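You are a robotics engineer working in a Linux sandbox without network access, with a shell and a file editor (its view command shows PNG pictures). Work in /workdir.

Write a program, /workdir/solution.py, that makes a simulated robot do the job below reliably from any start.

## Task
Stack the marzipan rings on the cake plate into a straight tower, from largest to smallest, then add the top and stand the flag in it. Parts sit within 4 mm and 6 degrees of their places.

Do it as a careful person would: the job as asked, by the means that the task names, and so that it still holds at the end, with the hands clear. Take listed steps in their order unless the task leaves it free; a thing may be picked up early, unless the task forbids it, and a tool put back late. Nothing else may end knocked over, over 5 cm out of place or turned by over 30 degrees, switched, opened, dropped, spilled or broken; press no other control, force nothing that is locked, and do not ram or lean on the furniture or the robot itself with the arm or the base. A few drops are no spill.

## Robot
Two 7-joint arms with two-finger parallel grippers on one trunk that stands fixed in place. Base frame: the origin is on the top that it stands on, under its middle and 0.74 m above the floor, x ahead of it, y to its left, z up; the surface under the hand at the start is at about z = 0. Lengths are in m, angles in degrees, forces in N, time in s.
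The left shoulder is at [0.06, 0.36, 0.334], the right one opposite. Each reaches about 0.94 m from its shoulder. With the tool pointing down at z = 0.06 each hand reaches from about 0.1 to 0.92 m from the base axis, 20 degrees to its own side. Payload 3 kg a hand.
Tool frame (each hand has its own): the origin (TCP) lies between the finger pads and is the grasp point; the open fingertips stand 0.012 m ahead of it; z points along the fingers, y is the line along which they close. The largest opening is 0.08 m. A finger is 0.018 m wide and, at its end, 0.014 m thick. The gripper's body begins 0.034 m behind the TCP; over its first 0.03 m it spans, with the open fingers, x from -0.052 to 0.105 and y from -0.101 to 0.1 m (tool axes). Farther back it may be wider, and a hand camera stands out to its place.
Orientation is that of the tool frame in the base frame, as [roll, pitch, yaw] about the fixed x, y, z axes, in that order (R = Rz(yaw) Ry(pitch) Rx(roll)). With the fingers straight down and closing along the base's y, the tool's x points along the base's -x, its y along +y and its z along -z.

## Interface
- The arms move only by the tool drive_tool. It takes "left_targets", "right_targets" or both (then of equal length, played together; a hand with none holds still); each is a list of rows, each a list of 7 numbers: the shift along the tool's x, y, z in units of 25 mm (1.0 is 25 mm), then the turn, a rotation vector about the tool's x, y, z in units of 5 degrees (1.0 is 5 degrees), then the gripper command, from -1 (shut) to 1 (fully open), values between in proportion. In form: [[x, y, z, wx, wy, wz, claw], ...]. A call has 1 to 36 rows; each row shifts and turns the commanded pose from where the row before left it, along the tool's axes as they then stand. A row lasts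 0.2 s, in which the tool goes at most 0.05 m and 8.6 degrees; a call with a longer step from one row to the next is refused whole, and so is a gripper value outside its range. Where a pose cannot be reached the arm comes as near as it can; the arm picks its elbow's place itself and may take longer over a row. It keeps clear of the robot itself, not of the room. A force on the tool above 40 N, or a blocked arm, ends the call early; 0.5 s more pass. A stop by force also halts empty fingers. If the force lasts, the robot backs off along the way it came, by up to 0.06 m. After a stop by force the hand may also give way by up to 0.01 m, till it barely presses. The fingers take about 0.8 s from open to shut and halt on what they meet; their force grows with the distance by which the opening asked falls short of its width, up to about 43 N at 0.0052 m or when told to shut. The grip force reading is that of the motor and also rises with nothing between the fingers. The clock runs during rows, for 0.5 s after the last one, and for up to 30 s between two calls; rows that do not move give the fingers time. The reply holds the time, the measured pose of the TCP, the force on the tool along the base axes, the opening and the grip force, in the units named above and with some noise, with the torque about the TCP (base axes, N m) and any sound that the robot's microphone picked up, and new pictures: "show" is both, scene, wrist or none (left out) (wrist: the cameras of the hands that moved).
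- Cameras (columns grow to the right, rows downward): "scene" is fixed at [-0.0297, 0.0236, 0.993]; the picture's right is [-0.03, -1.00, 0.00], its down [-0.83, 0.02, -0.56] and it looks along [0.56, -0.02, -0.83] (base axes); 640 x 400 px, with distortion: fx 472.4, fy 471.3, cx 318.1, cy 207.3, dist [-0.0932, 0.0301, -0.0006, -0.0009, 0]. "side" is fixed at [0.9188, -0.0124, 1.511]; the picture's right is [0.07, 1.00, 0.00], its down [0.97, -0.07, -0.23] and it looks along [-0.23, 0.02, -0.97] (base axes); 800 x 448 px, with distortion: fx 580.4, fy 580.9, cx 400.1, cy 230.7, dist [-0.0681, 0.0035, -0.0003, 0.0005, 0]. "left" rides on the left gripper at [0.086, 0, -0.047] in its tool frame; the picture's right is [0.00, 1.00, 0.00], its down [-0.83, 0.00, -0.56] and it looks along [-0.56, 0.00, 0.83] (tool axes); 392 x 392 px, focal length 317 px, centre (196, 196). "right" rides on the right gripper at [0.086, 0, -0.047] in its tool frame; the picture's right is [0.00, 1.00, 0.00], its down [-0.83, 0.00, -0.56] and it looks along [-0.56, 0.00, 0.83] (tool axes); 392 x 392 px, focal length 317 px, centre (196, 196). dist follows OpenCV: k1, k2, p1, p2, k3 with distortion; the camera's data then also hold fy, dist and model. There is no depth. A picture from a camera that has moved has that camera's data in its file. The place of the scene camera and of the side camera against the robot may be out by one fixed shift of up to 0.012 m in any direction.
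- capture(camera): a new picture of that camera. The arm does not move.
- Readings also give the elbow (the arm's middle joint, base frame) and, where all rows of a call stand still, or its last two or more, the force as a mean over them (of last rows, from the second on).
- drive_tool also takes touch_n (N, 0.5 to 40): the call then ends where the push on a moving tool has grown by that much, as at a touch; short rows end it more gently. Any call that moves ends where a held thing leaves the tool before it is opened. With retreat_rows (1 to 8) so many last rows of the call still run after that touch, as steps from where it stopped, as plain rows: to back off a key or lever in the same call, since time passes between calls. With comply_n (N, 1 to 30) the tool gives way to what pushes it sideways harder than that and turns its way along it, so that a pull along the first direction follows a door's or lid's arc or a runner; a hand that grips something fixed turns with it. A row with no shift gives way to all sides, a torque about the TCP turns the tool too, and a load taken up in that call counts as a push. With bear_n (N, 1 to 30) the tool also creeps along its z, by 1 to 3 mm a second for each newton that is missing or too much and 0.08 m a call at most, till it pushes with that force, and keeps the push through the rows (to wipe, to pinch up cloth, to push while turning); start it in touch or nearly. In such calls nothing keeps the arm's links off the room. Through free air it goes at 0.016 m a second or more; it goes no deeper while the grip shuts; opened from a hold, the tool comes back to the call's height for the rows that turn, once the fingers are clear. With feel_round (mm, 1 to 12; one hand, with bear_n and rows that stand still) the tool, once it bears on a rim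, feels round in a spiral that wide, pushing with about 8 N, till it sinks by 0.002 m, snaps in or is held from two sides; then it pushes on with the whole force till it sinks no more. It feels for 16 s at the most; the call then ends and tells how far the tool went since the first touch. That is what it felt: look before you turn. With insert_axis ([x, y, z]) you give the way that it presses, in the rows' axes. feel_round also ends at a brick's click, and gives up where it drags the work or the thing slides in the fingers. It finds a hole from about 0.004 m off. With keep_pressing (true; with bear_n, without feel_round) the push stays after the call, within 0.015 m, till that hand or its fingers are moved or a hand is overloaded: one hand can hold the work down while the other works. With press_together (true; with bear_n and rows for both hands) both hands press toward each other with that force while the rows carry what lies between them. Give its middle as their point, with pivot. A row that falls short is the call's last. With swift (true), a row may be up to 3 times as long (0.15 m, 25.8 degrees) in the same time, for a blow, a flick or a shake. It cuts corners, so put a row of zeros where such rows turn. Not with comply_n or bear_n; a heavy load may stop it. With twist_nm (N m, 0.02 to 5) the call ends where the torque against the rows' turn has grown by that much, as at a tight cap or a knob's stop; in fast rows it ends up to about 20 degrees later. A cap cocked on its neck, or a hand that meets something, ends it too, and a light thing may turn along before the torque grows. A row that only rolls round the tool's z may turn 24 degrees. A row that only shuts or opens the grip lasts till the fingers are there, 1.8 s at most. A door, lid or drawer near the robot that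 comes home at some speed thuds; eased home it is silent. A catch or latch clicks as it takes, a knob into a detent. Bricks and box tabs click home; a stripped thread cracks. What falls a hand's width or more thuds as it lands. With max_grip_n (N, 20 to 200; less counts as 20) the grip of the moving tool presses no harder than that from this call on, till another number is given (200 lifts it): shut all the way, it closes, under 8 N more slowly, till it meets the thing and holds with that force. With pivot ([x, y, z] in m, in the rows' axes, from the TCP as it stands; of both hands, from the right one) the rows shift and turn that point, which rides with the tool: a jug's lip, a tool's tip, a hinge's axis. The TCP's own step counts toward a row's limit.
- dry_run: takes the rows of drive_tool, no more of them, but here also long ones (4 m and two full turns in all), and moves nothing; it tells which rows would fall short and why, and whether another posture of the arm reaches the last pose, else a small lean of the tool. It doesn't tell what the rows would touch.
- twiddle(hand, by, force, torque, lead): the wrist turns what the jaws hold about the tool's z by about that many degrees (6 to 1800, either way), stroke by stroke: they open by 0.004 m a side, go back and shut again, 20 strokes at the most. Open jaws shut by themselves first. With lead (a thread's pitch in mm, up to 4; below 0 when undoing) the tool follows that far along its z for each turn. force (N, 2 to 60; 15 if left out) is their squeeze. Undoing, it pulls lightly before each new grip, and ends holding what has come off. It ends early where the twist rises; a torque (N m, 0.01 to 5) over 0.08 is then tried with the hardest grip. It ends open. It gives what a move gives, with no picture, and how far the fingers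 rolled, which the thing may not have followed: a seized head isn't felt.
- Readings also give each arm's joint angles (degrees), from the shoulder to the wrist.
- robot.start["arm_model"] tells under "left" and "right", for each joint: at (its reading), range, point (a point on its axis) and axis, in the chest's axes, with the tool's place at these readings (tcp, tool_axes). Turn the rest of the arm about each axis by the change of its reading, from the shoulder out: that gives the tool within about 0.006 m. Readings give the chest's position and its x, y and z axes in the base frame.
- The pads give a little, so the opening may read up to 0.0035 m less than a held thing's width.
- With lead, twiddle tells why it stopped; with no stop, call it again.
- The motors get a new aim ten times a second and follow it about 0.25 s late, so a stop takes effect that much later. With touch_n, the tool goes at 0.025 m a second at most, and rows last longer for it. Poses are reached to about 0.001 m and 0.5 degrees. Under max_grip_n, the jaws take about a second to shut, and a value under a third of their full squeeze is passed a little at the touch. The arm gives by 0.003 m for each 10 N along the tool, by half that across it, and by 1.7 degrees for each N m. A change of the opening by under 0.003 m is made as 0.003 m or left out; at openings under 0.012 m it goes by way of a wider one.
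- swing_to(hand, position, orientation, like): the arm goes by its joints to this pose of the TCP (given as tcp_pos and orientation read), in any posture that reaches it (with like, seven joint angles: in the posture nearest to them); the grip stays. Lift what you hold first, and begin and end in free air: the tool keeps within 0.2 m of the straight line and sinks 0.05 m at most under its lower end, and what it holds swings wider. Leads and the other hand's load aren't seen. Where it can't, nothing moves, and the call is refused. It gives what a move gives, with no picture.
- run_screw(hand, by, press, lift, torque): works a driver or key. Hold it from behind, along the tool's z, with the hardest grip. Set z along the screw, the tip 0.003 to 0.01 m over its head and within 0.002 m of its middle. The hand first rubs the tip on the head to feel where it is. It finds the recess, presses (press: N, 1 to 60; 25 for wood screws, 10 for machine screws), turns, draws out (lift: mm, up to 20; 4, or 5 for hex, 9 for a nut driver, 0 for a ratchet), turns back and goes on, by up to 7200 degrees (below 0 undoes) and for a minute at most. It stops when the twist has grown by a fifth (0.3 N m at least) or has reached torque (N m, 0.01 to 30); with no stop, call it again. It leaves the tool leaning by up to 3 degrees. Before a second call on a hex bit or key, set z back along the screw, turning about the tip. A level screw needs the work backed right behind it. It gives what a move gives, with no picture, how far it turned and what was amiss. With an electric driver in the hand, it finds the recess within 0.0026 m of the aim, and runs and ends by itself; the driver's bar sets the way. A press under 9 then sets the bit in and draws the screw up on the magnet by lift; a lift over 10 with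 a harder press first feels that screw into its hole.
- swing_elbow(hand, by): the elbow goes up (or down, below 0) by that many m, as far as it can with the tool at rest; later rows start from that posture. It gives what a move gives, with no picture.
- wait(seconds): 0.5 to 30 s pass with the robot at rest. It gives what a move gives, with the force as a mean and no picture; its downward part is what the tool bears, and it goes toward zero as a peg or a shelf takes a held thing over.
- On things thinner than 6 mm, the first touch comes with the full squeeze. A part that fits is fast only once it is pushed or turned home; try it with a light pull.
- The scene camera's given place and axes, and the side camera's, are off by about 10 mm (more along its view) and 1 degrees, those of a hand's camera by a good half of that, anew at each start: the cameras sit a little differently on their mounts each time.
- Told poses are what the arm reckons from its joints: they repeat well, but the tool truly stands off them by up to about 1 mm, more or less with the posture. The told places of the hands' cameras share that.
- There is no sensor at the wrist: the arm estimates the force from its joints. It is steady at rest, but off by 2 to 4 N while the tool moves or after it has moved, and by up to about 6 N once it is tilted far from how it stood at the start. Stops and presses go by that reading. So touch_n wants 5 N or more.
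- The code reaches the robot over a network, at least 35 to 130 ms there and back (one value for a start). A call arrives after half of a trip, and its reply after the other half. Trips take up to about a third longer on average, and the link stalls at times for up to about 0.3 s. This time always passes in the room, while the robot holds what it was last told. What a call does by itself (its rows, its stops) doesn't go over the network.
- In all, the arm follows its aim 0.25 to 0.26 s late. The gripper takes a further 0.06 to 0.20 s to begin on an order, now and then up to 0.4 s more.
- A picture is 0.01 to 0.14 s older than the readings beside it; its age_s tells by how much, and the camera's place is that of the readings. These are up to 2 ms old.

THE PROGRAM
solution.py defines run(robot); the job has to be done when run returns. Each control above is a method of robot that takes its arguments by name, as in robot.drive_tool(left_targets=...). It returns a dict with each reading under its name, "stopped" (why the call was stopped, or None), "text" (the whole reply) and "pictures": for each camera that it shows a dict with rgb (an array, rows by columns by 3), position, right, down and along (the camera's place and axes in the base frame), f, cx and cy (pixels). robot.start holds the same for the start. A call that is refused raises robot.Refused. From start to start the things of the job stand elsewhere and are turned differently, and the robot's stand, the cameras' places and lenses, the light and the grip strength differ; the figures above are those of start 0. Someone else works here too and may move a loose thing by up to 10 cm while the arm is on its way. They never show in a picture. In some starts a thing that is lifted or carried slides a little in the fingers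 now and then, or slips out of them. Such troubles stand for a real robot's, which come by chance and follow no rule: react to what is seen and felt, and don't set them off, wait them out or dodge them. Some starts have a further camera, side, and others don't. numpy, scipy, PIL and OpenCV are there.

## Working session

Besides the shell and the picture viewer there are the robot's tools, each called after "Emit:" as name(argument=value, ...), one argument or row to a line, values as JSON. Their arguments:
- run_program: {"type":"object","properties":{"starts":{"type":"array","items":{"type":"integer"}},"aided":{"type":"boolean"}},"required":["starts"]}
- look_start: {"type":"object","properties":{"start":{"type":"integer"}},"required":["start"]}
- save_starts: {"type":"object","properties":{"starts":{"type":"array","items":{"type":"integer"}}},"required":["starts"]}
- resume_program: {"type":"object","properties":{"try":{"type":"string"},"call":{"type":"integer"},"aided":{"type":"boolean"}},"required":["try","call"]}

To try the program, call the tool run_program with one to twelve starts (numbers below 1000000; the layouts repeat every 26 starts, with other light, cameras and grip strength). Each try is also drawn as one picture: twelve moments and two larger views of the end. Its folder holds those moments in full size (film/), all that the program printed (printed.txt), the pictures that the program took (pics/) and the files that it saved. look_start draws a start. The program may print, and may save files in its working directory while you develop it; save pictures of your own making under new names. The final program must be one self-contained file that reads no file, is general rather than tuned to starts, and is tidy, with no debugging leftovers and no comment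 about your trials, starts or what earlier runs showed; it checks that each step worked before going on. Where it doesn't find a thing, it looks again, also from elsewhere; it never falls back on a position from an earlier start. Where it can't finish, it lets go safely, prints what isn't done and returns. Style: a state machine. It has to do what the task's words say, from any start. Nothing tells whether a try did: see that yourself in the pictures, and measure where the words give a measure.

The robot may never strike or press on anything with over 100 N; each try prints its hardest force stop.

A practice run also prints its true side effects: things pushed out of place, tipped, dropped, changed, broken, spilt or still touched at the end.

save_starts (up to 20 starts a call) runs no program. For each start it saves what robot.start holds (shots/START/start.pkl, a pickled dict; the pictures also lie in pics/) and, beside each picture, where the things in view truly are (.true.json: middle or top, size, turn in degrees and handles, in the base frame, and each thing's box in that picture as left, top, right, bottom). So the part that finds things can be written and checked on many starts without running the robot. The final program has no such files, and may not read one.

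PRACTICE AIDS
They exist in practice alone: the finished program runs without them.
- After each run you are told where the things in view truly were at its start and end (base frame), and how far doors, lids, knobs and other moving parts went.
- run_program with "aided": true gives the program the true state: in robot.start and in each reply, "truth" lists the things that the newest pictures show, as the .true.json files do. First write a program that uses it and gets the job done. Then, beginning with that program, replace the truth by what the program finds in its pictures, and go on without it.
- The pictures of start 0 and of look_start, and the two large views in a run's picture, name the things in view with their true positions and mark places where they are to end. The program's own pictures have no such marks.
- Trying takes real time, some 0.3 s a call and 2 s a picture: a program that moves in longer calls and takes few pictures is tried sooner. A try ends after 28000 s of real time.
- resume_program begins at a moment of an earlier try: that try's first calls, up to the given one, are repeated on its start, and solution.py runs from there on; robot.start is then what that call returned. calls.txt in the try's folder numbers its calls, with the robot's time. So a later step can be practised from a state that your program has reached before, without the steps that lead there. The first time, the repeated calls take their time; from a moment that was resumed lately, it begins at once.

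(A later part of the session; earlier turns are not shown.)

```bash
cd /workdir; head -120 runs/007_start0/printed.txt | cut -c1-260
```

```text
   [1] t=2.2 cpu=0.0 find_plate/lookouts/look/use/travel 145 mm ring r 8 p=[0.6602, -0.4599, 0.3342] o=[-180.0, 0.0, 179.9] F=[-0.1, -1.9, -0.7] gap=0.08 0.1 q=[-5, 10, -5, 105, 1, 65, -10] 
   [2] t=4.4 cpu=0.0 find_plate/lookouts/look/travel 145 mm ring l 8 p=[0.5288, 0.2191, 0.4522] o=[-179.9, -21.8, 179.8] F=[0.7, 1.0, -0.2] gap=0.08 0.0 q=[10, 1, 4, 97, 5, 103, 14] 
   [3] t=10.6 cpu=0.4 find_plate/lookouts/look/travel 145 mm ring l 26 p=[0.698, 0.0643, 0.2926] o=[-179.7, -33.9, 60.0] F=[-1.4, 1.5, 1.1] gap=0.08 0.1 q=[23, 32, 14, 83, -43, 75, -70] 
   [4] t=16.7 cpu=0.2 find_plate/lookouts/look/travel 145 mm ring l 27 p=[0.4921, 0.0997, 0.2934] o=[179.7, -34.0, 179.9] F=[1.8, 0.2, 1.0] gap=0.08 0.1 q=[17, 14, 9, 105, 12, 92, 24] 
   [5] t=19.1 cpu=0.2 calibrate/look/travel 145 mm ring l 8 p=[0.4103, 0.1113, 0.2362] o=[-179.7, 0.1, -179.8] F=[2.2, 0.0, 2.6] gap=0.08 0.1 q=[21, -13, 14, 148, 5, 44, 32] 
   [6] t=21.9 cpu=0.0 calibrate/look/travel 145 mm ring l 11 p=[0.4525, 0.0436, 0.1488] o=[179.8, 11.8, 134.9] F=[-0.7, 1.8, 1.8] gap=0.08 0.1 q=[23, 8, 15, 145, -3, 16, -5] 
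   [7] t=25.1 cpu=0.1 calibrate/look/travel 145 mm ring l 13 p=[0.5042, 0.1976, 0.3101] o=[179.9, -14.9, 90.1] F=[0.5, 1.0, -0.3] gap=0.08 0.0 q=[16, -8, 9, 130, -14, 64, -59] 
   [8] t=27.9 cpu=0.0 calibrate/look/travel 145 mm ring l 11 p=[0.5628, 0.1315, 0.2195] o=[-179.8, 0.0, 45.3] F=[1.5, 0.9, 1.3] gap=0.08 0.1 q=[16, 9, 9, 125, -2, 46, -109] 
   [9] t=34.9 cpu=2.2 find_plate/lookouts/look/use/travel 145 mm ring l 21 p=[0.6619, 0.46, 0.333] o=[-179.6, 0.1, 179.4] F=[-0.8, 0.8, 2.0] gap=0.08 0.1 q=[2, 11, -12, 105, 3, 65, -12] 
   [10] t=37.5 cpu=0.0 find_plate/lookouts/look/travel 145 mm ring r 10 p=[0.5288, -0.2201, 0.4537] o=[179.9, -21.7, -180.0] F=[0.6, -1.9, 0.4] gap=0.08 0.0 q=[8, 1, 6, 97, 5, 103, 14] 
   [11] t=39.9 cpu=0.0 calibrate/look/travel 145 mm ring r 9 p=[0.4, -0.1257, 0.2387] o=[179.9, -0.5, -179.9] F=[0.7, -2.8, 0.3] gap=0.08 0.1 q=[16, -16, 18, 150, 7, 46, 29] 
   [12] t=42.7 cpu=0.0 calibrate/look/travel 145 mm ring r 11 p=[0.4438, -0.0568, 0.151] o=[-180.0, 12.0, -135.1] F=[0.0, -0.7, 1.3] gap=0.08 0.1 q=[19, 6, 18, 148, -1, 15, -7] 
   [13] t=45.9 cpu=0.1 calibrate/look/travel 145 mm ring r 13 p=[0.4941, -0.2092, 0.312] o=[-179.7, -15.0, -90.0] F=[1.7, -2.2, -0.7] gap=0.08 0.0 q=[13, -11, 11, 133, -13, 64, -60] 
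   [14] t=48.7 cpu=0.0 calibrate/look/travel 145 mm ring r 11 p=[0.5529, -0.1455, 0.2205] o=[179.8, -0.1, -44.9] F=[0.3, -1.0, -0.1] gap=0.08 0.1 q=[14, 7, 10, 128, -2, 46, -110] 
   [15] t=57.2 cpu=4.1 inspect/look/travel 145 mm ring r 19 p=[0.3755, -0.4208, 0.1787] o=[-179.9, -15.0, -150.2] F=[0.3, -2.0, 0.2] gap=0.08 0.1 q=[-8, -17, 0, 161, -12, 49, -28] 
   [16] t=59.9 cpu=0.6 inspect/travel 145 mm ring r 7 p=[0.4118, -0.4784, 0.0655] o=[175.3, 7.7, -150.2] F=[0.3, -0.4, 1.1] gap=0.0344 0.1 q=[-11, 9, -4, 158, 42, 14, -86] 
   [17] t=62.7 cpu=0.1 grasp 145 mm ring r 11 p=[0.4147, -0.4719, 0.0217] o=[175.7, 7.4, -150.2] F=[0.5, -1.3, 0.7] gap=0.0344 0.0 q=[-18, 19, 7, 154, 55, 7, -96] 
   [18] t=64.7 cpu=0.0 grasp 145 mm ring r 3 p=[0.4144, -0.4719, 0.0217] o=[175.6, 7.4, -150.1] F=[-0.1, -1.7, 1.2] gap=0.0165 12.6 q=[-18, 19, 7, 154, 55, 7, -96] 
   [19] t=66.2 cpu=0.0 grasp 145 mm ring r 5 p=[0.4121, -0.4771, 0.0557] o=[175.8, 7.4, -150.2] F=[0.4, -0.7, -1.4] gap=0.0165 12.8 q=[-14, 11, 0, 158, 44, 12, -87]  held true [-0.  62.9  7.4] tilt 8 est [-0.8 62.9  8.7]
   [20] t=71.5 cpu=0.1 carry/travel 145 mm ring r 23 p=[0.4965, -0.0614, 0.0963] o=[179.8, 0.0, -150.0] F=[1.1, 0.2, -1.6] gap=0.0165 12.8 q=[21, 21, 13, 132, -9, 28, 11]  held true [ 0.1 62.8  7.5] tilt 1 est [-0.8 62.9  8.7]
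   [21] t=73.3 cpu=0.0 set_down/put 145 mm ring r 6 p=[0.4954, -0.0619, 0.0495] o=[179.0, -0.9, -150.1] F=[-0.4, -0.9, -1.3] gap=0.0165 13.1 q=[21, 28, 12, 130, -10, 24, 11]  held true [-0.2 63.1  7.6] tilt 2 est [-2.1 64.  10.7]
   [22] t=74.5 cpu=0.0 set_down/put 145 mm ring r 3 p=[0.4956, -0.0618, 0.0439] o=[179.0, -0.9, -150.1] F=[-0.2, -1.0, -1.6] gap=0.0165 13.0 q=[22, 28, 11, 130, -10, 24, 11]  held true [-0.  63.1  7. ] tilt 2 est [-2.1 64.  10.7]
   [23] t=76.0 cpu=0.0 set_down/put/let_go 145 mm ring r 3 p=[0.4956, -0.0619, 0.0439] o=[179.0, -0.9, -150.1] F=[0.1, -1.0, -0.6] gap=0.0295 0.2 q=[22, 28, 11, 130, -10, 24, 11]  MOVED 145 mm ring [ 0.464 -0.007  0.038]->[ 0.463 -0.007  0.031] tilt 0
   [24] t=77.6 cpu=0.0 set_down/put/let_go 145 mm ring r 5 p=[0.4963, -0.0628, 0.0787] o=[179.0, -0.9, -150.1] F=[0.9, -0.9, -1.1] gap=0.0295 0.1 q=[20, 23, 13, 131, -9, 28, 10] 
   [25] t=79.4 cpu=0.1 verify/look/travel 145 mm ring r 6 p=[0.4372, -0.0198, 0.1563] o=[-179.9, -0.3, -150.2] F=[-0.7, -1.2, -0.8] gap=0.08 0.0 q=[24, 10, 18, 136, -5, 35, 16] 
145 mm ring: in place, 1.5 mm and 0.3 degrees off
   [26] t=83.2 cpu=0.3 inspect/look/use/travel 135 mm ring r 15 p=[0.6607, -0.4601, 0.3339] o=[-179.9, 0.0, -179.8] F=[0.7, -2.2, -1.1] gap=0.08 0.1 q=[-3, 10, -6, 105, 1, 65, -10] 
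   [27] t=86.4 cpu=0.1 inspect/look/travel 135 mm ring l 13 p=[0.4038, 0.2244, 0.166] o=[180.0, -0.2, 110.1] F=[1.4, 0.3, 1.8] gap=0.08 0.1 q=[19, -12, 3, 161, 1, 31, -49] 
   [28] t=88.9 cpu=0.7 inspect/travel 135 mm ring l 6 p=[0.4758, 0.1994, 0.0708] o=[-179.8, 0.1, 110.1] F=[-0.4, 2.5, 2.4] gap=0.0344 0.0 q=[21, 15, 0, 147, 0, 18, -49] 
   [29] t=91.8 cpu=0.1 grasp 135 mm ring l 11 p=[0.4765, 0.1996, 0.0264] o=[-179.8, 0.1, 110.1] F=[0.6, 0.3, 1.5] gap=0.0344 0.0 q=[21, 23, 0, 145, 0, 12, -49] 
   [30] t=93.7 cpu=0.0 grasp 135 mm ring l 3 p=[0.4764, 0.1995, 0.0263] o=[-179.8, 0.1, 110.1] F=[0.7, 0.2, 1.5] gap=0.0169 14.7 q=[21, 23, 0, 145, 0, 12, -49] 
   [31] t=95.3 cpu=0.0 grasp 135 mm ring l 5 p=[0.4766, 0.1998, 0.0612] o=[-179.9, 0.1, 110.1] F=[0.6, 1.6, -0.4] gap=0.0169 14.5 q=[21, 17, 0, 147, 0, 17, -49]  held true [ -0.4 -59.3   7.3] tilt 0 est [  0.1 -58.8   6.9]
   [32] t=97.5 cpu=0.0 carry/travel 135 mm ring l 8 p=[0.5051, 0.0349, 0.1086] o=[-180.0, -0.1, 134.6] F=[0.1, 1.4, 0.0] gap=0.0169 14.3 q=[37, 21, -1, 127, 1, 32, -10]  held true [  0.4 -58.7   7.6] tilt 0 est [  0.1 -58.8   6.9]
   [33] t=99.3 cpu=0.0 set_down/put 135 mm ring l 6 p=[0.507, 0.0361, 0.0683] o=[-178.3, 3.2, 135.1] F=[1.8, 2.2, 0.5] gap=0.0169 13.5 q=[34, 26, 2, 128, 4, 23, -13]  held true [  0.3 -59.3   7.1] tilt 3 est [ -0.5 -59.2  12.4]
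   [34] t=100.7 cpu=0.0 set_down/put 135 mm ring l 4 p=[0.5069, 0.0367, 0.0564] o=[-178.3, 3.0, 134.6] F=[0.1, 1.0, 1.6] gap=0.0169 14.1 q=[36, 28, 0, 128, 6, 22, -15]  held true [  0.7 -58.2   7.1] tilt 3 est [ -0.5 -59.2  12.4]
   [35] t=102.2 cpu=0.0 set_down/put/let_go 135 mm ring l 3 p=[0.5069, 0.0368, 0.0556] o=[-178.3, 3.0, 134.6] F=[-0.6, -0.1, 1.6] gap=0.0298 0.0 q=[36, 28, 0, 128, 6, 22, -15]  MOVED 135 mm ring [ 0.465 -0.004  0.051]->[ 0.465 -0.005  0.048] tilt 0
   [36] t=103.8 cpu=0.0 set_down/put/let_go 135 mm ring l 5 p=[0.5056, 0.0386, 0.0904] o=[-178.3, 3.0, 134.6] F=[0.3, 0.1, 1.5] gap=0.0298 0.0 q=[36, 23, 0, 129, 5, 25, -14] 
   [37] t=105.6 cpu=0.1 verify/look/travel 135 mm ring l 6 p=[0.4422, 0.0161, 0.1714] o=[179.9, 0.2, 134.7] F=[0.6, 1.8, -0.2] gap=0.08 0.2 q=[42, 8, 0, 134, 0, 37, -3] 
135 mm ring: in place, 1.6 mm and 0.3 degrees off
   [38] t=109.4 cpu=0.2 inspect/look/use/travel 125 mm ring l 15 p=[0.6614, 0.4592, 0.3355] o=[180.0, 0.1, 179.5] F=[0.0, 2.2, 0.4] gap=0.08 0.1 q=[12, 11, -23, 105, 5, 65, -13] 
   [39] t=111.8 cpu=0.0 inspect/look/travel 125 mm ring r 9 p=[0.6148, -0.4448, 0.1639] o=[179.9, 0.3, -140.0] F=[-1.6, -1.1, 0.0] gap=0.08 0.0 q=[-7, 16, -2, 125, 1, 39, -50] 
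   [40] t=114.1 cpu=0.5 inspect/travel 125 mm ring r 6 p=[0.6189, -0.3829, 0.0756] o=[171.6, 0.4, -140.3] F=[0.0, -0.6, -1.0] gap=0.0507 0.1 q=[-6, 28, 3, 120, 8, 37, -50] 
   [41] t=117.0 cpu=0.1 grasp 125 mm ring r 11 p=[0.6152, -0.3776, 0.0321] o=[171.5, 0.4, -139.7] F=[1.1, -1.3, -0.2] gap=0.0336 0.0 q=[-6, 33, 3, 120, 8, 32, -51] 
   [42] t=118.9 cpu=0.0 grasp 125 mm ring r 3 p=[0.6152, -0.3776, 0.0322] o=[171.5, 0.5, -139.7] F=[1.5, -1.1, -0.1] gap=0.0165 12.2 q=[-6, 33, 3, 120, 8, 32, -51] 
   [43] t=120.5 cpu=0.0 grasp 125 mm ring r 5 p=[0.6178, -0.3814, 0.0669] o=[171.5, 0.5, -139.8] F=[0.6, -1.3, -1.6] gap=0.0165 12.0 q=[-7, 29, 3, 121, 8, 36, -51]  held true [  0.3 -53.2   6.1] tilt 9 est [  0.4 -53.4   6.2]
   [44] t=124.5 cpu=0.1 carry/travel 125 mm ring r 17 p=[0.4276, 0.0309, 0.1249] o=[179.8, 0.2, -134.9] F=[1.0, -2.2, -0.5] gap=0.0165 11.6 q=[34, 18, 12, 130, -7, 32, 6]  held true [  0.5 -53.3   6.7] tilt 1 est [  0.4 -53.4   6.2]
   [45] t=126.3 cpu=0.0 set_down/put 125 mm ring r 6 p=[0.4269, 0.0311, 0.0821] o=[-179.7, -0.6, -135.0] F=[2.3, -2.4, -0.3] gap=0.0165 11.8 q=[35, 24, 11, 129, -10, 29, 9]  held true [  0.6 -53.1   6.4] tilt 1 est [ -0.5 -53.    7.3]
   [46] t=127.8 cpu=0.0 set_down/put 125 mm ring r 4 p=[0.4265, 0.0311, 0.0706] o=[-179.7, -0.6, -135.0] F=[1.1, -2.4, -0.4] gap=0.0165 12.0 q=[36, 25, 10, 129, -10, 27, 9] stopped in row 4 (right hand): the force on the tool changed by as much as was asked; t
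   [47] t=129.6 cpu=0.0 set_down/put/let_go 125 mm ring r 3 p=[0.4265, 0.0311, 0.0706] o=[-179.7, -0.6, -135.0] F=[1.1, -2.5, -0.4] gap=0.0296 0.0 q=[36, 25, 10, 129, -10, 27, 9] 
   [48] t=131.2 cpu=0.0 set_down/put/let_go 125 mm ring r 5 p=[0.4266, 0.0313, 0.1056] o=[-179.7, -0.6, -135.0] F=[-0.2, -1.9, -1.0] gap=0.0296 0.0 q=[35, 20, 12, 130, -8, 31, 8] 
   [49] t=133.0 cpu=0.1 verify/look/travel 125 mm ring r 6 p=[0.4417, -0.0272, 0.1898] o=[180.0, -0.2, -134.9] F=[-0.1, 0.5, -0.1] gap=0.0798 0.0 q=[28, 5, 12, 135, -2, 40, -3] 
125 mm ring: in place, 1.3 mm and 0.2 degrees off
   [50] t=136.7 cpu=0.1 search/lookouts/look/use/travel 115 mm ring r 15 p=[0.6597, -0.4604, 0.3348] o=[179.9, 0.1, -179.9] F=[-1.1, -1.1, -0.9] gap=0.0798 0.0 q=[1, 10, -12, 105, 2, 65, -11] 
   [51] t=139.3 cpu=0.0 search/lookouts/look/travel 115 mm ring l 10 p=[0.5283, 0.2191, 0.452] o=[179.8, -22.1, -179.9] F=[1.5, 0.5, 0.6] gap=0.08 0.1 q=[25, 2, -11, 97, 6, 103, 14] 
   [52] t=143.6 cpu=1.4 inspect/look/travel 115 mm ring l 12 p=[0.3323, 0.3904, 0.1552] o=[179.9, -14.9, 170.3] F=[1.8, 2.4, 1.3] gap=0.08 0.0 q=[14, -22, -21, 168, -16, 48, -3] 
   [53] t=145.5 cpu=0.2 inspect/travel 115 mm ring l 6 p=[0.3591, 0.4352, 0.0674] o=[-178.7, -18.0, 169.4] F=[1.3, 1.5, 2.5] gap=0.0483 0.0 q=[14, 5, -25, 161, -6, 32, -16] 
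   [54] t=148.4 cpu=0.1 grasp 115 mm ring l 11 p=[0.3449, 0.4366, 0.0263] o=[-179.0, -19.2, 169.4] F=[-1.0, 2.5, 1.7] gap=0.0331 0.0 q=[12, 14, -22, 161, -1, 24, -20] 
   [55] t=150.6 cpu=0.0 grasp 115 mm ring l 3 p=[0.3452, 0.4368, 0.0264] o=[-179.1, -19.2, 169.5] F=[0.2, 2.6, 2.9] gap=0.0167 12.9 q=[12, 14, -22, 161, -1, 24, -20]  MOVED 115 mm ring [0.337 0.389 0.017]->[0.334 0.39  0.018] tilt 9
   [56] t=152.1 cpu=0.0 grasp 115 mm ring l 5 p=[0.3402, 0.4385, 0.0609] o=[-179.1, -19.2, 169.5] F=[0.7, 1.2, 1.2] gap=0.0167 13.4 q=[14, 5, -26, 163, -8, 31, -15]  held true [ -0.7 -48.6   9.9] tilt 9 est [ -4.7 -48.    8.6]
   [57] t=154.1 cpu=0.2 carry/travel 115 mm ring l 29 p=[0.3403, 0.4384, 0.23] o=[-179.2, -19.1, 169.6] F=[2.5, 0.3, 0.7] gap=0.0154 0.0 q=[12, -29, -25, 159, -18, 68, -8] stopped in row 7 (left hand): the held thing left the tool; the commanded pose is now th
115 mm ring: it slipped out of the fingers
   [58] t=155.6 cpu=0.0 recover 115 mm ring l 5 p=[0.3532, 0.4366, 0.2679] o=[-179.2, -19.2, 169.5] F=[0.6, 1.3, 0.8] gap=0.0154 0.1 q=[13, -30, -23, 154, -16, 74, -9] 
   [59] t=157.4 cpu=0.0 search/lookouts/look/travel 115 mm ring l 6 p=[0.3335, 0.3898, 0.2862] o=[-179.8, -24.9, 179.9] F=[0.0, 0.6, -0.5] gap=0.0796 0.1 q=[14, -31, -18, 152, -9, 83, 4] 
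   [60] t=160.1 cpu=0.5 inspect/look/travel 115 mm ring l 8 p=[0.3742, 0.4623, 0.154] o=[179.8, -15.0, 160.1] F=[1.4, -1.4, 2.7] gap=0.0796 0.1 q=[12, -12, -28, 160, -21, 46, -19] 
   [61] t=162.7 cpu=0.3 inspect/travel 115 mm ring l 9 p=[0.406, 0.5033, 0.0614] o=[-175.7, 5.5, 140.3] F=[0.3, 1.0, 1.5] gap=0.0357 0.1 q=[5, 12, -23, 156, 40, 18, -96] 
   [62] t=165.8 cpu=0.1 grasp 115 mm ring l 12 p=[0.4084, 0.4982, 0.0169] o=[-174.3, 4.7, 140.4] F=[0.8, 0.1, 1.8] gap=0.0357 0.1 q=[2, 21, -16, 151, 54, 16, -106] 
   [63] t=167.9 cpu=0.0 grasp 115 mm ring l 3 p=[0.4084, 0.4982, 0.0168] o=[-174.4, 4.7, 140.3] F=[0.7, 0.2, 1.8] gap=0.0169 14.3 q=[2, 21, -16, 151, 54, 16, -106] 
   [64] t=169.5 cpu=0.0 grasp 115 mm ring l 5 p=[0.4085, 0.503, 0.0519] o=[-174.4, 4.7, 140.4] F=[0.2, 1.2, -0.2] gap=0.0169 14.4 q=[7, 14, -24, 154, 42, 19, -97]  held true [  0.2 -48.9   6.7] tilt 7 est [  0.5 -48.8   6.8]
   [65] t=174.2 cpu=0.1 carry/travel 115 mm ring l 20 p=[0.4974, 0.0272, 0.1436] o=[-179.9, -0.1, 134.7] F=[0.8, 0.3, 1.3] gap=0.0169 14.6 q=[47, 17, -10, 127, 5, 36, -12]  held true [  1.3 -48.5   6.7] tilt 1 est [  0.5 -48.8   6.8]
   [66] t=176.0 cpu=0.1 set_down/put 115 mm ring l 6 p=[0.5, 0.0283, 0.0985] o=[-179.9, -0.1, 134.7] F=[0.5, 0.3, 1.5] gap=0.0169 14.4 q=[46, 23, -8, 127, 7, 31, -13]  held true [  0.2 -49.    6.6] tilt 1 est [  0.5 -48.8   6.8]
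   [67] t=177.4 cpu=0.0 set_down/put 115 mm ring l 4 p=[0.5003, 0.0271, 0.0875] o=[-179.6, -0.4, 134.7] F=[-0.1, 2.1, 5.0] gap=0.0169 14.5 q=[45, 24, -8, 126, 7, 30, -13]  held true [  0.5 -49.    6.8] tilt 0 est [  0.5 -48.8   6.8]
   [68] t=178.7 cpu=0.0 set_down/put/let_go 115 mm ring l 3 p=[0.4999, 0.0272, 0.086] o=[-179.6, -0.4, 134.7] F=[0.9, 1.3, 2.3] gap=0.03 0.1 q=[45, 25, -8, 126, 7, 30, -13] 
   [69] t=180.3 cpu=0.0 set_down/put/let_go 115 mm ring l 5 p=[0.5003, 0.0278, 0.1208] o=[-179.6, -0.4, 134.7] F=[-0.9, 2.2, 0.9] gap=0.03 0.1 q=[46, 20, -8, 127, 6, 34, -12] 
   [70] t=182.1 cpu=0.1 verify/look/travel 115 mm ring l 6 p=[0.4427, 0.0154, 0.2051] o=[-180.0, -0.1, 134.7] F=[-1.3, 0.7, 2.7] gap=0.0796 0.1 q=[50, 5, -8, 133, 1, 42, -4] 
115 mm ring: in place, 1.1 mm and 0.2 degrees off
   [71] t=185.9 cpu=0.3 inspect/look/use/travel 105 mm ring l 15 p=[0.6585, 0.4594, 0.3362] o=[179.7, 0.1, 180.0] F=[-0.6, 1.6, 1.5] gap=0.0796 0.0 q=[24, 12, -36, 105, 7, 65, -14] 
   [72] t=189.2 cpu=0.1 inspect/look/travel 105 mm ring r 13 p=[0.3847, -0.2339, 0.1561] o=[-180.0, 0.0, -109.9] F=[0.2, -1.0, -1.0] gap=0.0798 0.2 q=[20, -14, 2, 165, 1, 29, -49] 
   [73] t=191.3 cpu=0.3 inspect/travel 105 mm ring r 6 p=[0.44, -0.2118, 0.0715] o=[179.9, -0.1, -109.9] F=[2.2, -1.1, 0.4] gap=0.0467 0.1 q=[19, 11, 2, 154, -2, 15, -48] 
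   [74] t=194.4 cpu=0.1 grasp 105 mm ring r 12 p=[0.4395, -0.2117, 0.0264] o=[-179.8, 0.0, -109.9] F=[0.6, -0.9, -0.3] gap=0.034 0.0 q=[20, 20, 1, 152, -3, 8, -46] 
   [75] t=196.3 cpu=0.0 grasp 105 mm ring r 3 p=[0.4394, -0.2117, 0.0262] o=[-179.8, -0.1, -110.0] F=[-0.2, -0.7, -0.1] gap=0.0167 13.1 q=[20, 20, 1, 152, -3, 8, -46] 
   [76] t=197.9 cpu=0.0 grasp 105 mm ring r 5 p=[0.4398, -0.2119, 0.061] o=[-179.8, -0.1, -110.1] F=[1.5, -1.0, -2.2] gap=0.0167 13.0 q=[19, 13, 2, 154, -3, 13, -47]  held true [ 0.  43.5  6.8] tilt 0 est [-0.3 43.2  6.4]
   [77] t=201.2 cpu=0.1 carry/travel 105 mm ring r 13 p=[0.5061, -0.0178, 0.1612] o=[-179.6, 0.0, -105.3] F=[0.5, -1.1, -0.7] gap=0.0167 12.8 q=[28, 16, 10, 125, -5, 39, -34]  held true [ 0.4 42.5  6.9] tilt 0 est [-0.3 43.2  6.4]
   [78] t=203.0 cpu=0.0 set_down/put 105 mm ring r 6 p=[0.5061, -0.0179, 0.1152] o=[179.8, -0.1, -105.3] F=[0.8, -0.3, -0.3] gap=0.0167 13.4 q=[30, 22, 8, 125, -5, 34, -34]  held true [ 0.3 42.5  6.3] tilt 0 est [-0.3 43.2  6.4]
   [79] t=204.7 cpu=0.0 set_down/put 105 mm ring r 4 p=[0.5065, -0.0169, 0.1044] o=[-179.7, 0.0, -105.3] F=[-0.2, -0.3, 3.0] gap=0.0167 13.2 q=[30, 23, 7, 125, -6, 32, -33] stopped in row 4 (right hand): the force on the tool changed by as much as was asked; t
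   [80] t=206.1 cpu=0.0 set_down/put/let_go 105 mm ring r 3 p=[0.5065, -0.0168, 0.1043] o=[-179.7, 0.0, -105.3] F=[0.8, 0.5, 0.0] gap=0.0296 0.1 q=[30, 23, 7, 125, -6, 32, -33] 
   [81] t=207.6 cpu=0.0 set_down/put/let_go 105 mm ring r 5 p=[0.506, -0.0173, 0.1389] o=[-179.7, 0.0, -105.3] F=[0.9, -0.2, -0.8] gap=0.0296 0.1 q=[30, 19, 8, 125, -5, 36, -34] 
   [82] t=209.4 cpu=0.1 verify/look/travel 105 mm ring r 6 p=[0.4553, -0.0353, 0.2249] o=[-180.0, 0.1, -105.2] F=[0.1, -0.1, -0.5] gap=0.0794 0.1 q=[29, 2, 10, 133, 0, 44, -35] 
105 mm ring: in place, 0.8 mm and 0.2 degrees off
   [83] t=213.0 cpu=0.2 inspect/look/use/travel 95 mm ring r 14 p=[0.6602, -0.4606, 0.3339] o=[179.9, 0.1, 179.9] F=[1.1, 0.0, -0.8] gap=0.0794 0.0 q=[3, 11, -13, 105, 3, 65, -11] 
   [84] t=217.0 cpu=0.1 inspect/look/travel 95 mm ring l 17 p=[0.5505, 0.4698, 0.1464] o=[179.9, -0.1, 80.2] F=[0.0, 1.4, 2.7] gap=0.0796 0.0 q=[12, 11, -24, 137, 8, 33, -118] 
   [85] t=219.6 cpu=0.2 inspect/travel 95 mm ring l 9 p=[0.5055, 0.4318, 0.0692] o=[-175.2, 11.5, 110.4] F=[0.4, 1.0, 2.0] gap=0.0355 0.0 q=[9, 18, -18, 142, 38, 29, -113] 
   [86] t=222.4 cpu=0.1 grasp 95 mm ring l 11 p=[0.5058, 0.4228, 0.0268] o=[-176.6, 11.0, 110.2] F=[-0.3, 3.2, 2.3] gap=0.0344 0.0 q=[7, 25, -12, 140, 47, 23, -119] 
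   [87] t=224.9 cpu=0.0 grasp 95 mm ring l 3 p=[0.5058, 0.4229, 0.0267] o=[-176.5, 11.0, 110.2] F=[-0.3, 3.5, 2.4] gap=0.0169 13.5 q=[7, 25, -12, 140, 47, 23, -119] 
   [88] t=226.5 cpu=0.0 grasp 95 mm ring l 5 p=[0.5057, 0.4304, 0.0606] o=[-176.5, 11.0, 110.2] F=[0.8, 0.9, 2.9] gap=0.0169 13.8 q=[8, 19, -16, 142, 40, 26, -114]  held true [-0.6 37.3  6.6] tilt 11 est [-0.3 38.5  7.3]
   [89] t=230.5 cpu=0.1 carry/travel 95 mm ring l 17 p=[0.4278, -0.0159, 0.1783] o=[-179.9, 0.0, 104.8] F=[1.7, 1.8, -0.4] gap=0.0169 13.9 q=[52, 9, -6, 132, 2, 39, -31]  held true [ 0.3 37.5  7.2] tilt 1 est [-0.3 38.5  7.3]
   [90] t=232.3 cpu=0.1 set_down/put 95 mm ring l 6 p=[0.4279, -0.0154, 0.1326] o=[-179.9, 0.1, 104.9] F=[0.3, 1.3, 1.7] gap=0.0169 13.5 q=[51, 15, -6, 132, 3, 33, -32]  held true [-0.2 37.3  7.5] tilt 1 est [-0.3 38.5  7.3]
   [91] t=233.7 cpu=0.0 set_down/put 95 mm ring l 4 p=[0.4281, -0.0125, 0.1346] o=[179.2, -1.3, 104.8] F=[0.1, 1.9, 0.8] gap=0.0169 13.6 q=[52, 15, -6, 132, 1, 34, -30]  held true [-0.1 37.   7.1] tilt 2 est [-3.5 37.8  9.5]
   [92] t=235.1 cpu=0.0 set_down/put 95 mm ring l 4 p=[0.428, -0.0124, 0.1228] o=[179.2, -1.2, 104.8] F=[-0.1, 1.0, 2.5] gap=0.0169 13.8 q=[52, 16, -6, 132, 1, 32, -30]  held true [-0.3 37.1  7.3] tilt 1 est [-3.5 37.8  9.5]
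   [93] t=236.8 cpu=0.0 set_down/put/let_go 95 mm ring l 3 p=[0.428, -0.0123, 0.1227] o=[179.0, -1.1, 104.8] F=[0.2, 2.1, 1.0] gap=0.03 0.1 q=[52, 16, -6, 133, 0, 32, -30] 
   [94] t=238.4 cpu=0.0 set_down/put/let_go 95 mm ring l 5 p=[0.4277, -0.0126, 0.1574] o=[178.9, -1.1, 104.8] F=[1.1, 3.4, 0.8] gap=0.03 0.1 q=[52, 12, -6, 132, 0, 36, -29] 
   [95] t=240.2 cpu=0.1 verify/look/travel 95 mm ring l 6 p=[0.4563, 0.0246, 0.2395] o=[179.9, 0.0, 104.7] F=[0.3, 3.1, 1.0] gap=0.0796 0.0 q=[48, 2, -8, 131, 0, 47, -35] 
   [96] t=243.7 cpu=0.2 verify/look/travel 95 mm ring l 14 p=[0.4951, 0.0081, 0.2392] o=[-179.9, 0.3, 25.0] F=[-0.8, 2.5, 2.4] gap=0.0796 0.0 q=[42, 8, -3, 122, 1, 50, -117] 
95 mm ring: 3.5 mm and 0.2 degrees off
   [97] t=249.9 cpu=0.8 inspect/look/use/travel 95 mm ring l 24 p=[0.6601, 0.4603, 0.3339] o=[-179.9, -0.1, 179.6] F=[-1.6, 1.8, 0.9] gap=0.0796 0.1 q=[21, 12, -33, 105, 7, 65, -15] 
   [98] t=253.4 cpu=0.1 inspect/look/travel 95 mm ring r 14 p=[0.4449, -0.0339, 0.2468] o=[-179.9, -0.3, -120.0] F=[0.3, -1.9, 0.5] gap=0.0794 0.1 q=[28, -1, 13, 133, 0, 48, -20] 
   [99] t=255.6 cpu=0.5 inspect/travel 95 mm ring r 6 p=[0.4351, 0.0228, 0.1674] o=[179.9, -0.1, -129.9] F=[0.9, -2.2, -1.2] gap=0.0479 0.0 q=[31, 12, 14, 130, -5, 38, -1] 
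   [100] t=258.7 cpu=0.1 grasp 95 mm ring r 12 p=[0.4351, 0.0227, 0.1227] o=[-179.9, 0.4, -129.8] F=[-0.2, 0.7, -1.0] gap=0.0355 0.0 q=[34, 18, 11, 131, -6, 32, 0] 
   [101] t=260.9 cpu=0.0 grasp 95 mm ring r 3 p=[0.435, 0.0227, 0.1227] o=[-179.9, 0.4, -129.8] F=[-0.3, 0.7, -0.5] gap=0.0169 16.6 q=[34, 18, 11, 131, -6, 32, 0] 
   [102] t=262.4 cpu=0.0 grasp 95 mm ring r 5 p=[0.4348, 0.0232, 0.1574] o=[180.0, 0.4, -129.8] F=[0.3, -0.4, 0.1] gap=0.0169 16.8 q=[34, 13, 12, 130, -5, 36, -1]  held true [ -0.  -37.9   7.4] tilt 0 est [  0.4 -38.5   7.2]
   [103] t=264.0 cpu=0.0 carry/travel 95 mm ring r 5 p=[0.4319, 0.0127, 0.1776] o=[-179.8, 0.2, -120.5] F=[0.6, -0.2, -1.6] gap=0.0169 16.6 q=[32, 10, 13, 132, -4, 39, -12]  held true [ -0.7 -38.    7.7] tilt 0 est [  0.4 -38.5   7.2]
   [104] t=265.8 cpu=0.1 set_down/put 95 mm ring r 6 p=[0.4305, 0.0109, 0.1331] o=[-178.9, 0.0, -120.2] F=[0.8, -0.8, -1.5] gap=0.0169 16.3 q=[33, 15, 12, 133, -8, 32, -9]  held true [ -0.5 -38.3   6.8] tilt 1 est [ -3.1 -37.4   8.9]
   [105] t=267.2 cpu=0.0 set_down/put 95 mm ring r 4 p=[0.4306, 0.0102, 0.1225] o=[-179.0, 0.0, -120.7] F=[0.9, 0.0, -0.1] gap=0.0169 16.5 q=[33, 16, 12, 133, -8, 31, -8]  held true [ -0.5 -38.4   7.2] tilt 1 est [ -3.1 -37.4   8.9]
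   [106] t=268.6 cpu=0.0 set_down/put/let_go 95 mm ring r 3 p=[0.4306, 0.0102, 0.1224] o=[-179.0, 0.0, -120.7] F=[1.0, -0.1, 0.3] gap=0.0298 0.1 q=[33, 16, 12, 133, -8, 31, -8] 
   [107] t=270.1 cpu=0.0 set_down/put/let_go 95 mm ring r 5 p=[0.4305, 0.0104, 0.1569] o=[-179.0, 0.0, -120.7] F=[0.8, -0.4, -1.6] gap=0.0298 0.0 q=[32, 12, 13, 133, -6, 36, -10] 
   [108] t=271.9 cpu=0.1 verify/look/travel 95 mm ring r 6 p=[0.4476, -0.0327, 0.2413] o=[180.0, -0.2, -120.5] F=[0.8, -0.5, -1.2] gap=0.0794 0.0 q=[28, 0, 12, 133, 0, 47, -19] 
   [109] t=275.5 cpu=0.2 verify/look/travel 95 mm ring r 14 p=[0.4885, -0.027, 0.2407] o=[179.8, 0.2, -40.6] F=[-0.1, -0.9, 0.8] gap=0.0794 0.1 q=[25, 6, 13, 126, -2, 49, -100] 
95 mm ring: 2.9 mm and 0.1 degrees off
   [110] t=277.8 cpu=0.6 inspect/look/travel 95 mm ring r 6 p=[0.4805, -0.0408, 0.2488] o=[-179.7, -0.1, -60.0] F=[-0.2, -0.7, -0.7] gap=0.0794 0.1 q=[25, 2, 12, 129, -1, 48, -82] 
   [111] t=280.0 cpu=0.4 inspect/travel 95 mm ring r 6 p=[0.4303, -0.0282, 0.1669] o=[179.9, -0.1, -60.1] F=[-0.2, -1.5, 0.4] gap=0.0477 0.1 q=[27, 7, 14, 138, -3, 36, -76] 
   [112] t=282.8 cpu=0.1 grasp 95 mm ring r 11 p=[0.43, -0.0281, 0.1221] o=[-179.8, 0.4, -60.1] F=[1.8, -1.0, -0.3] gap=0.0355 0.2 q=[28, 13, 14, 138, -6, 29, -74] 
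```

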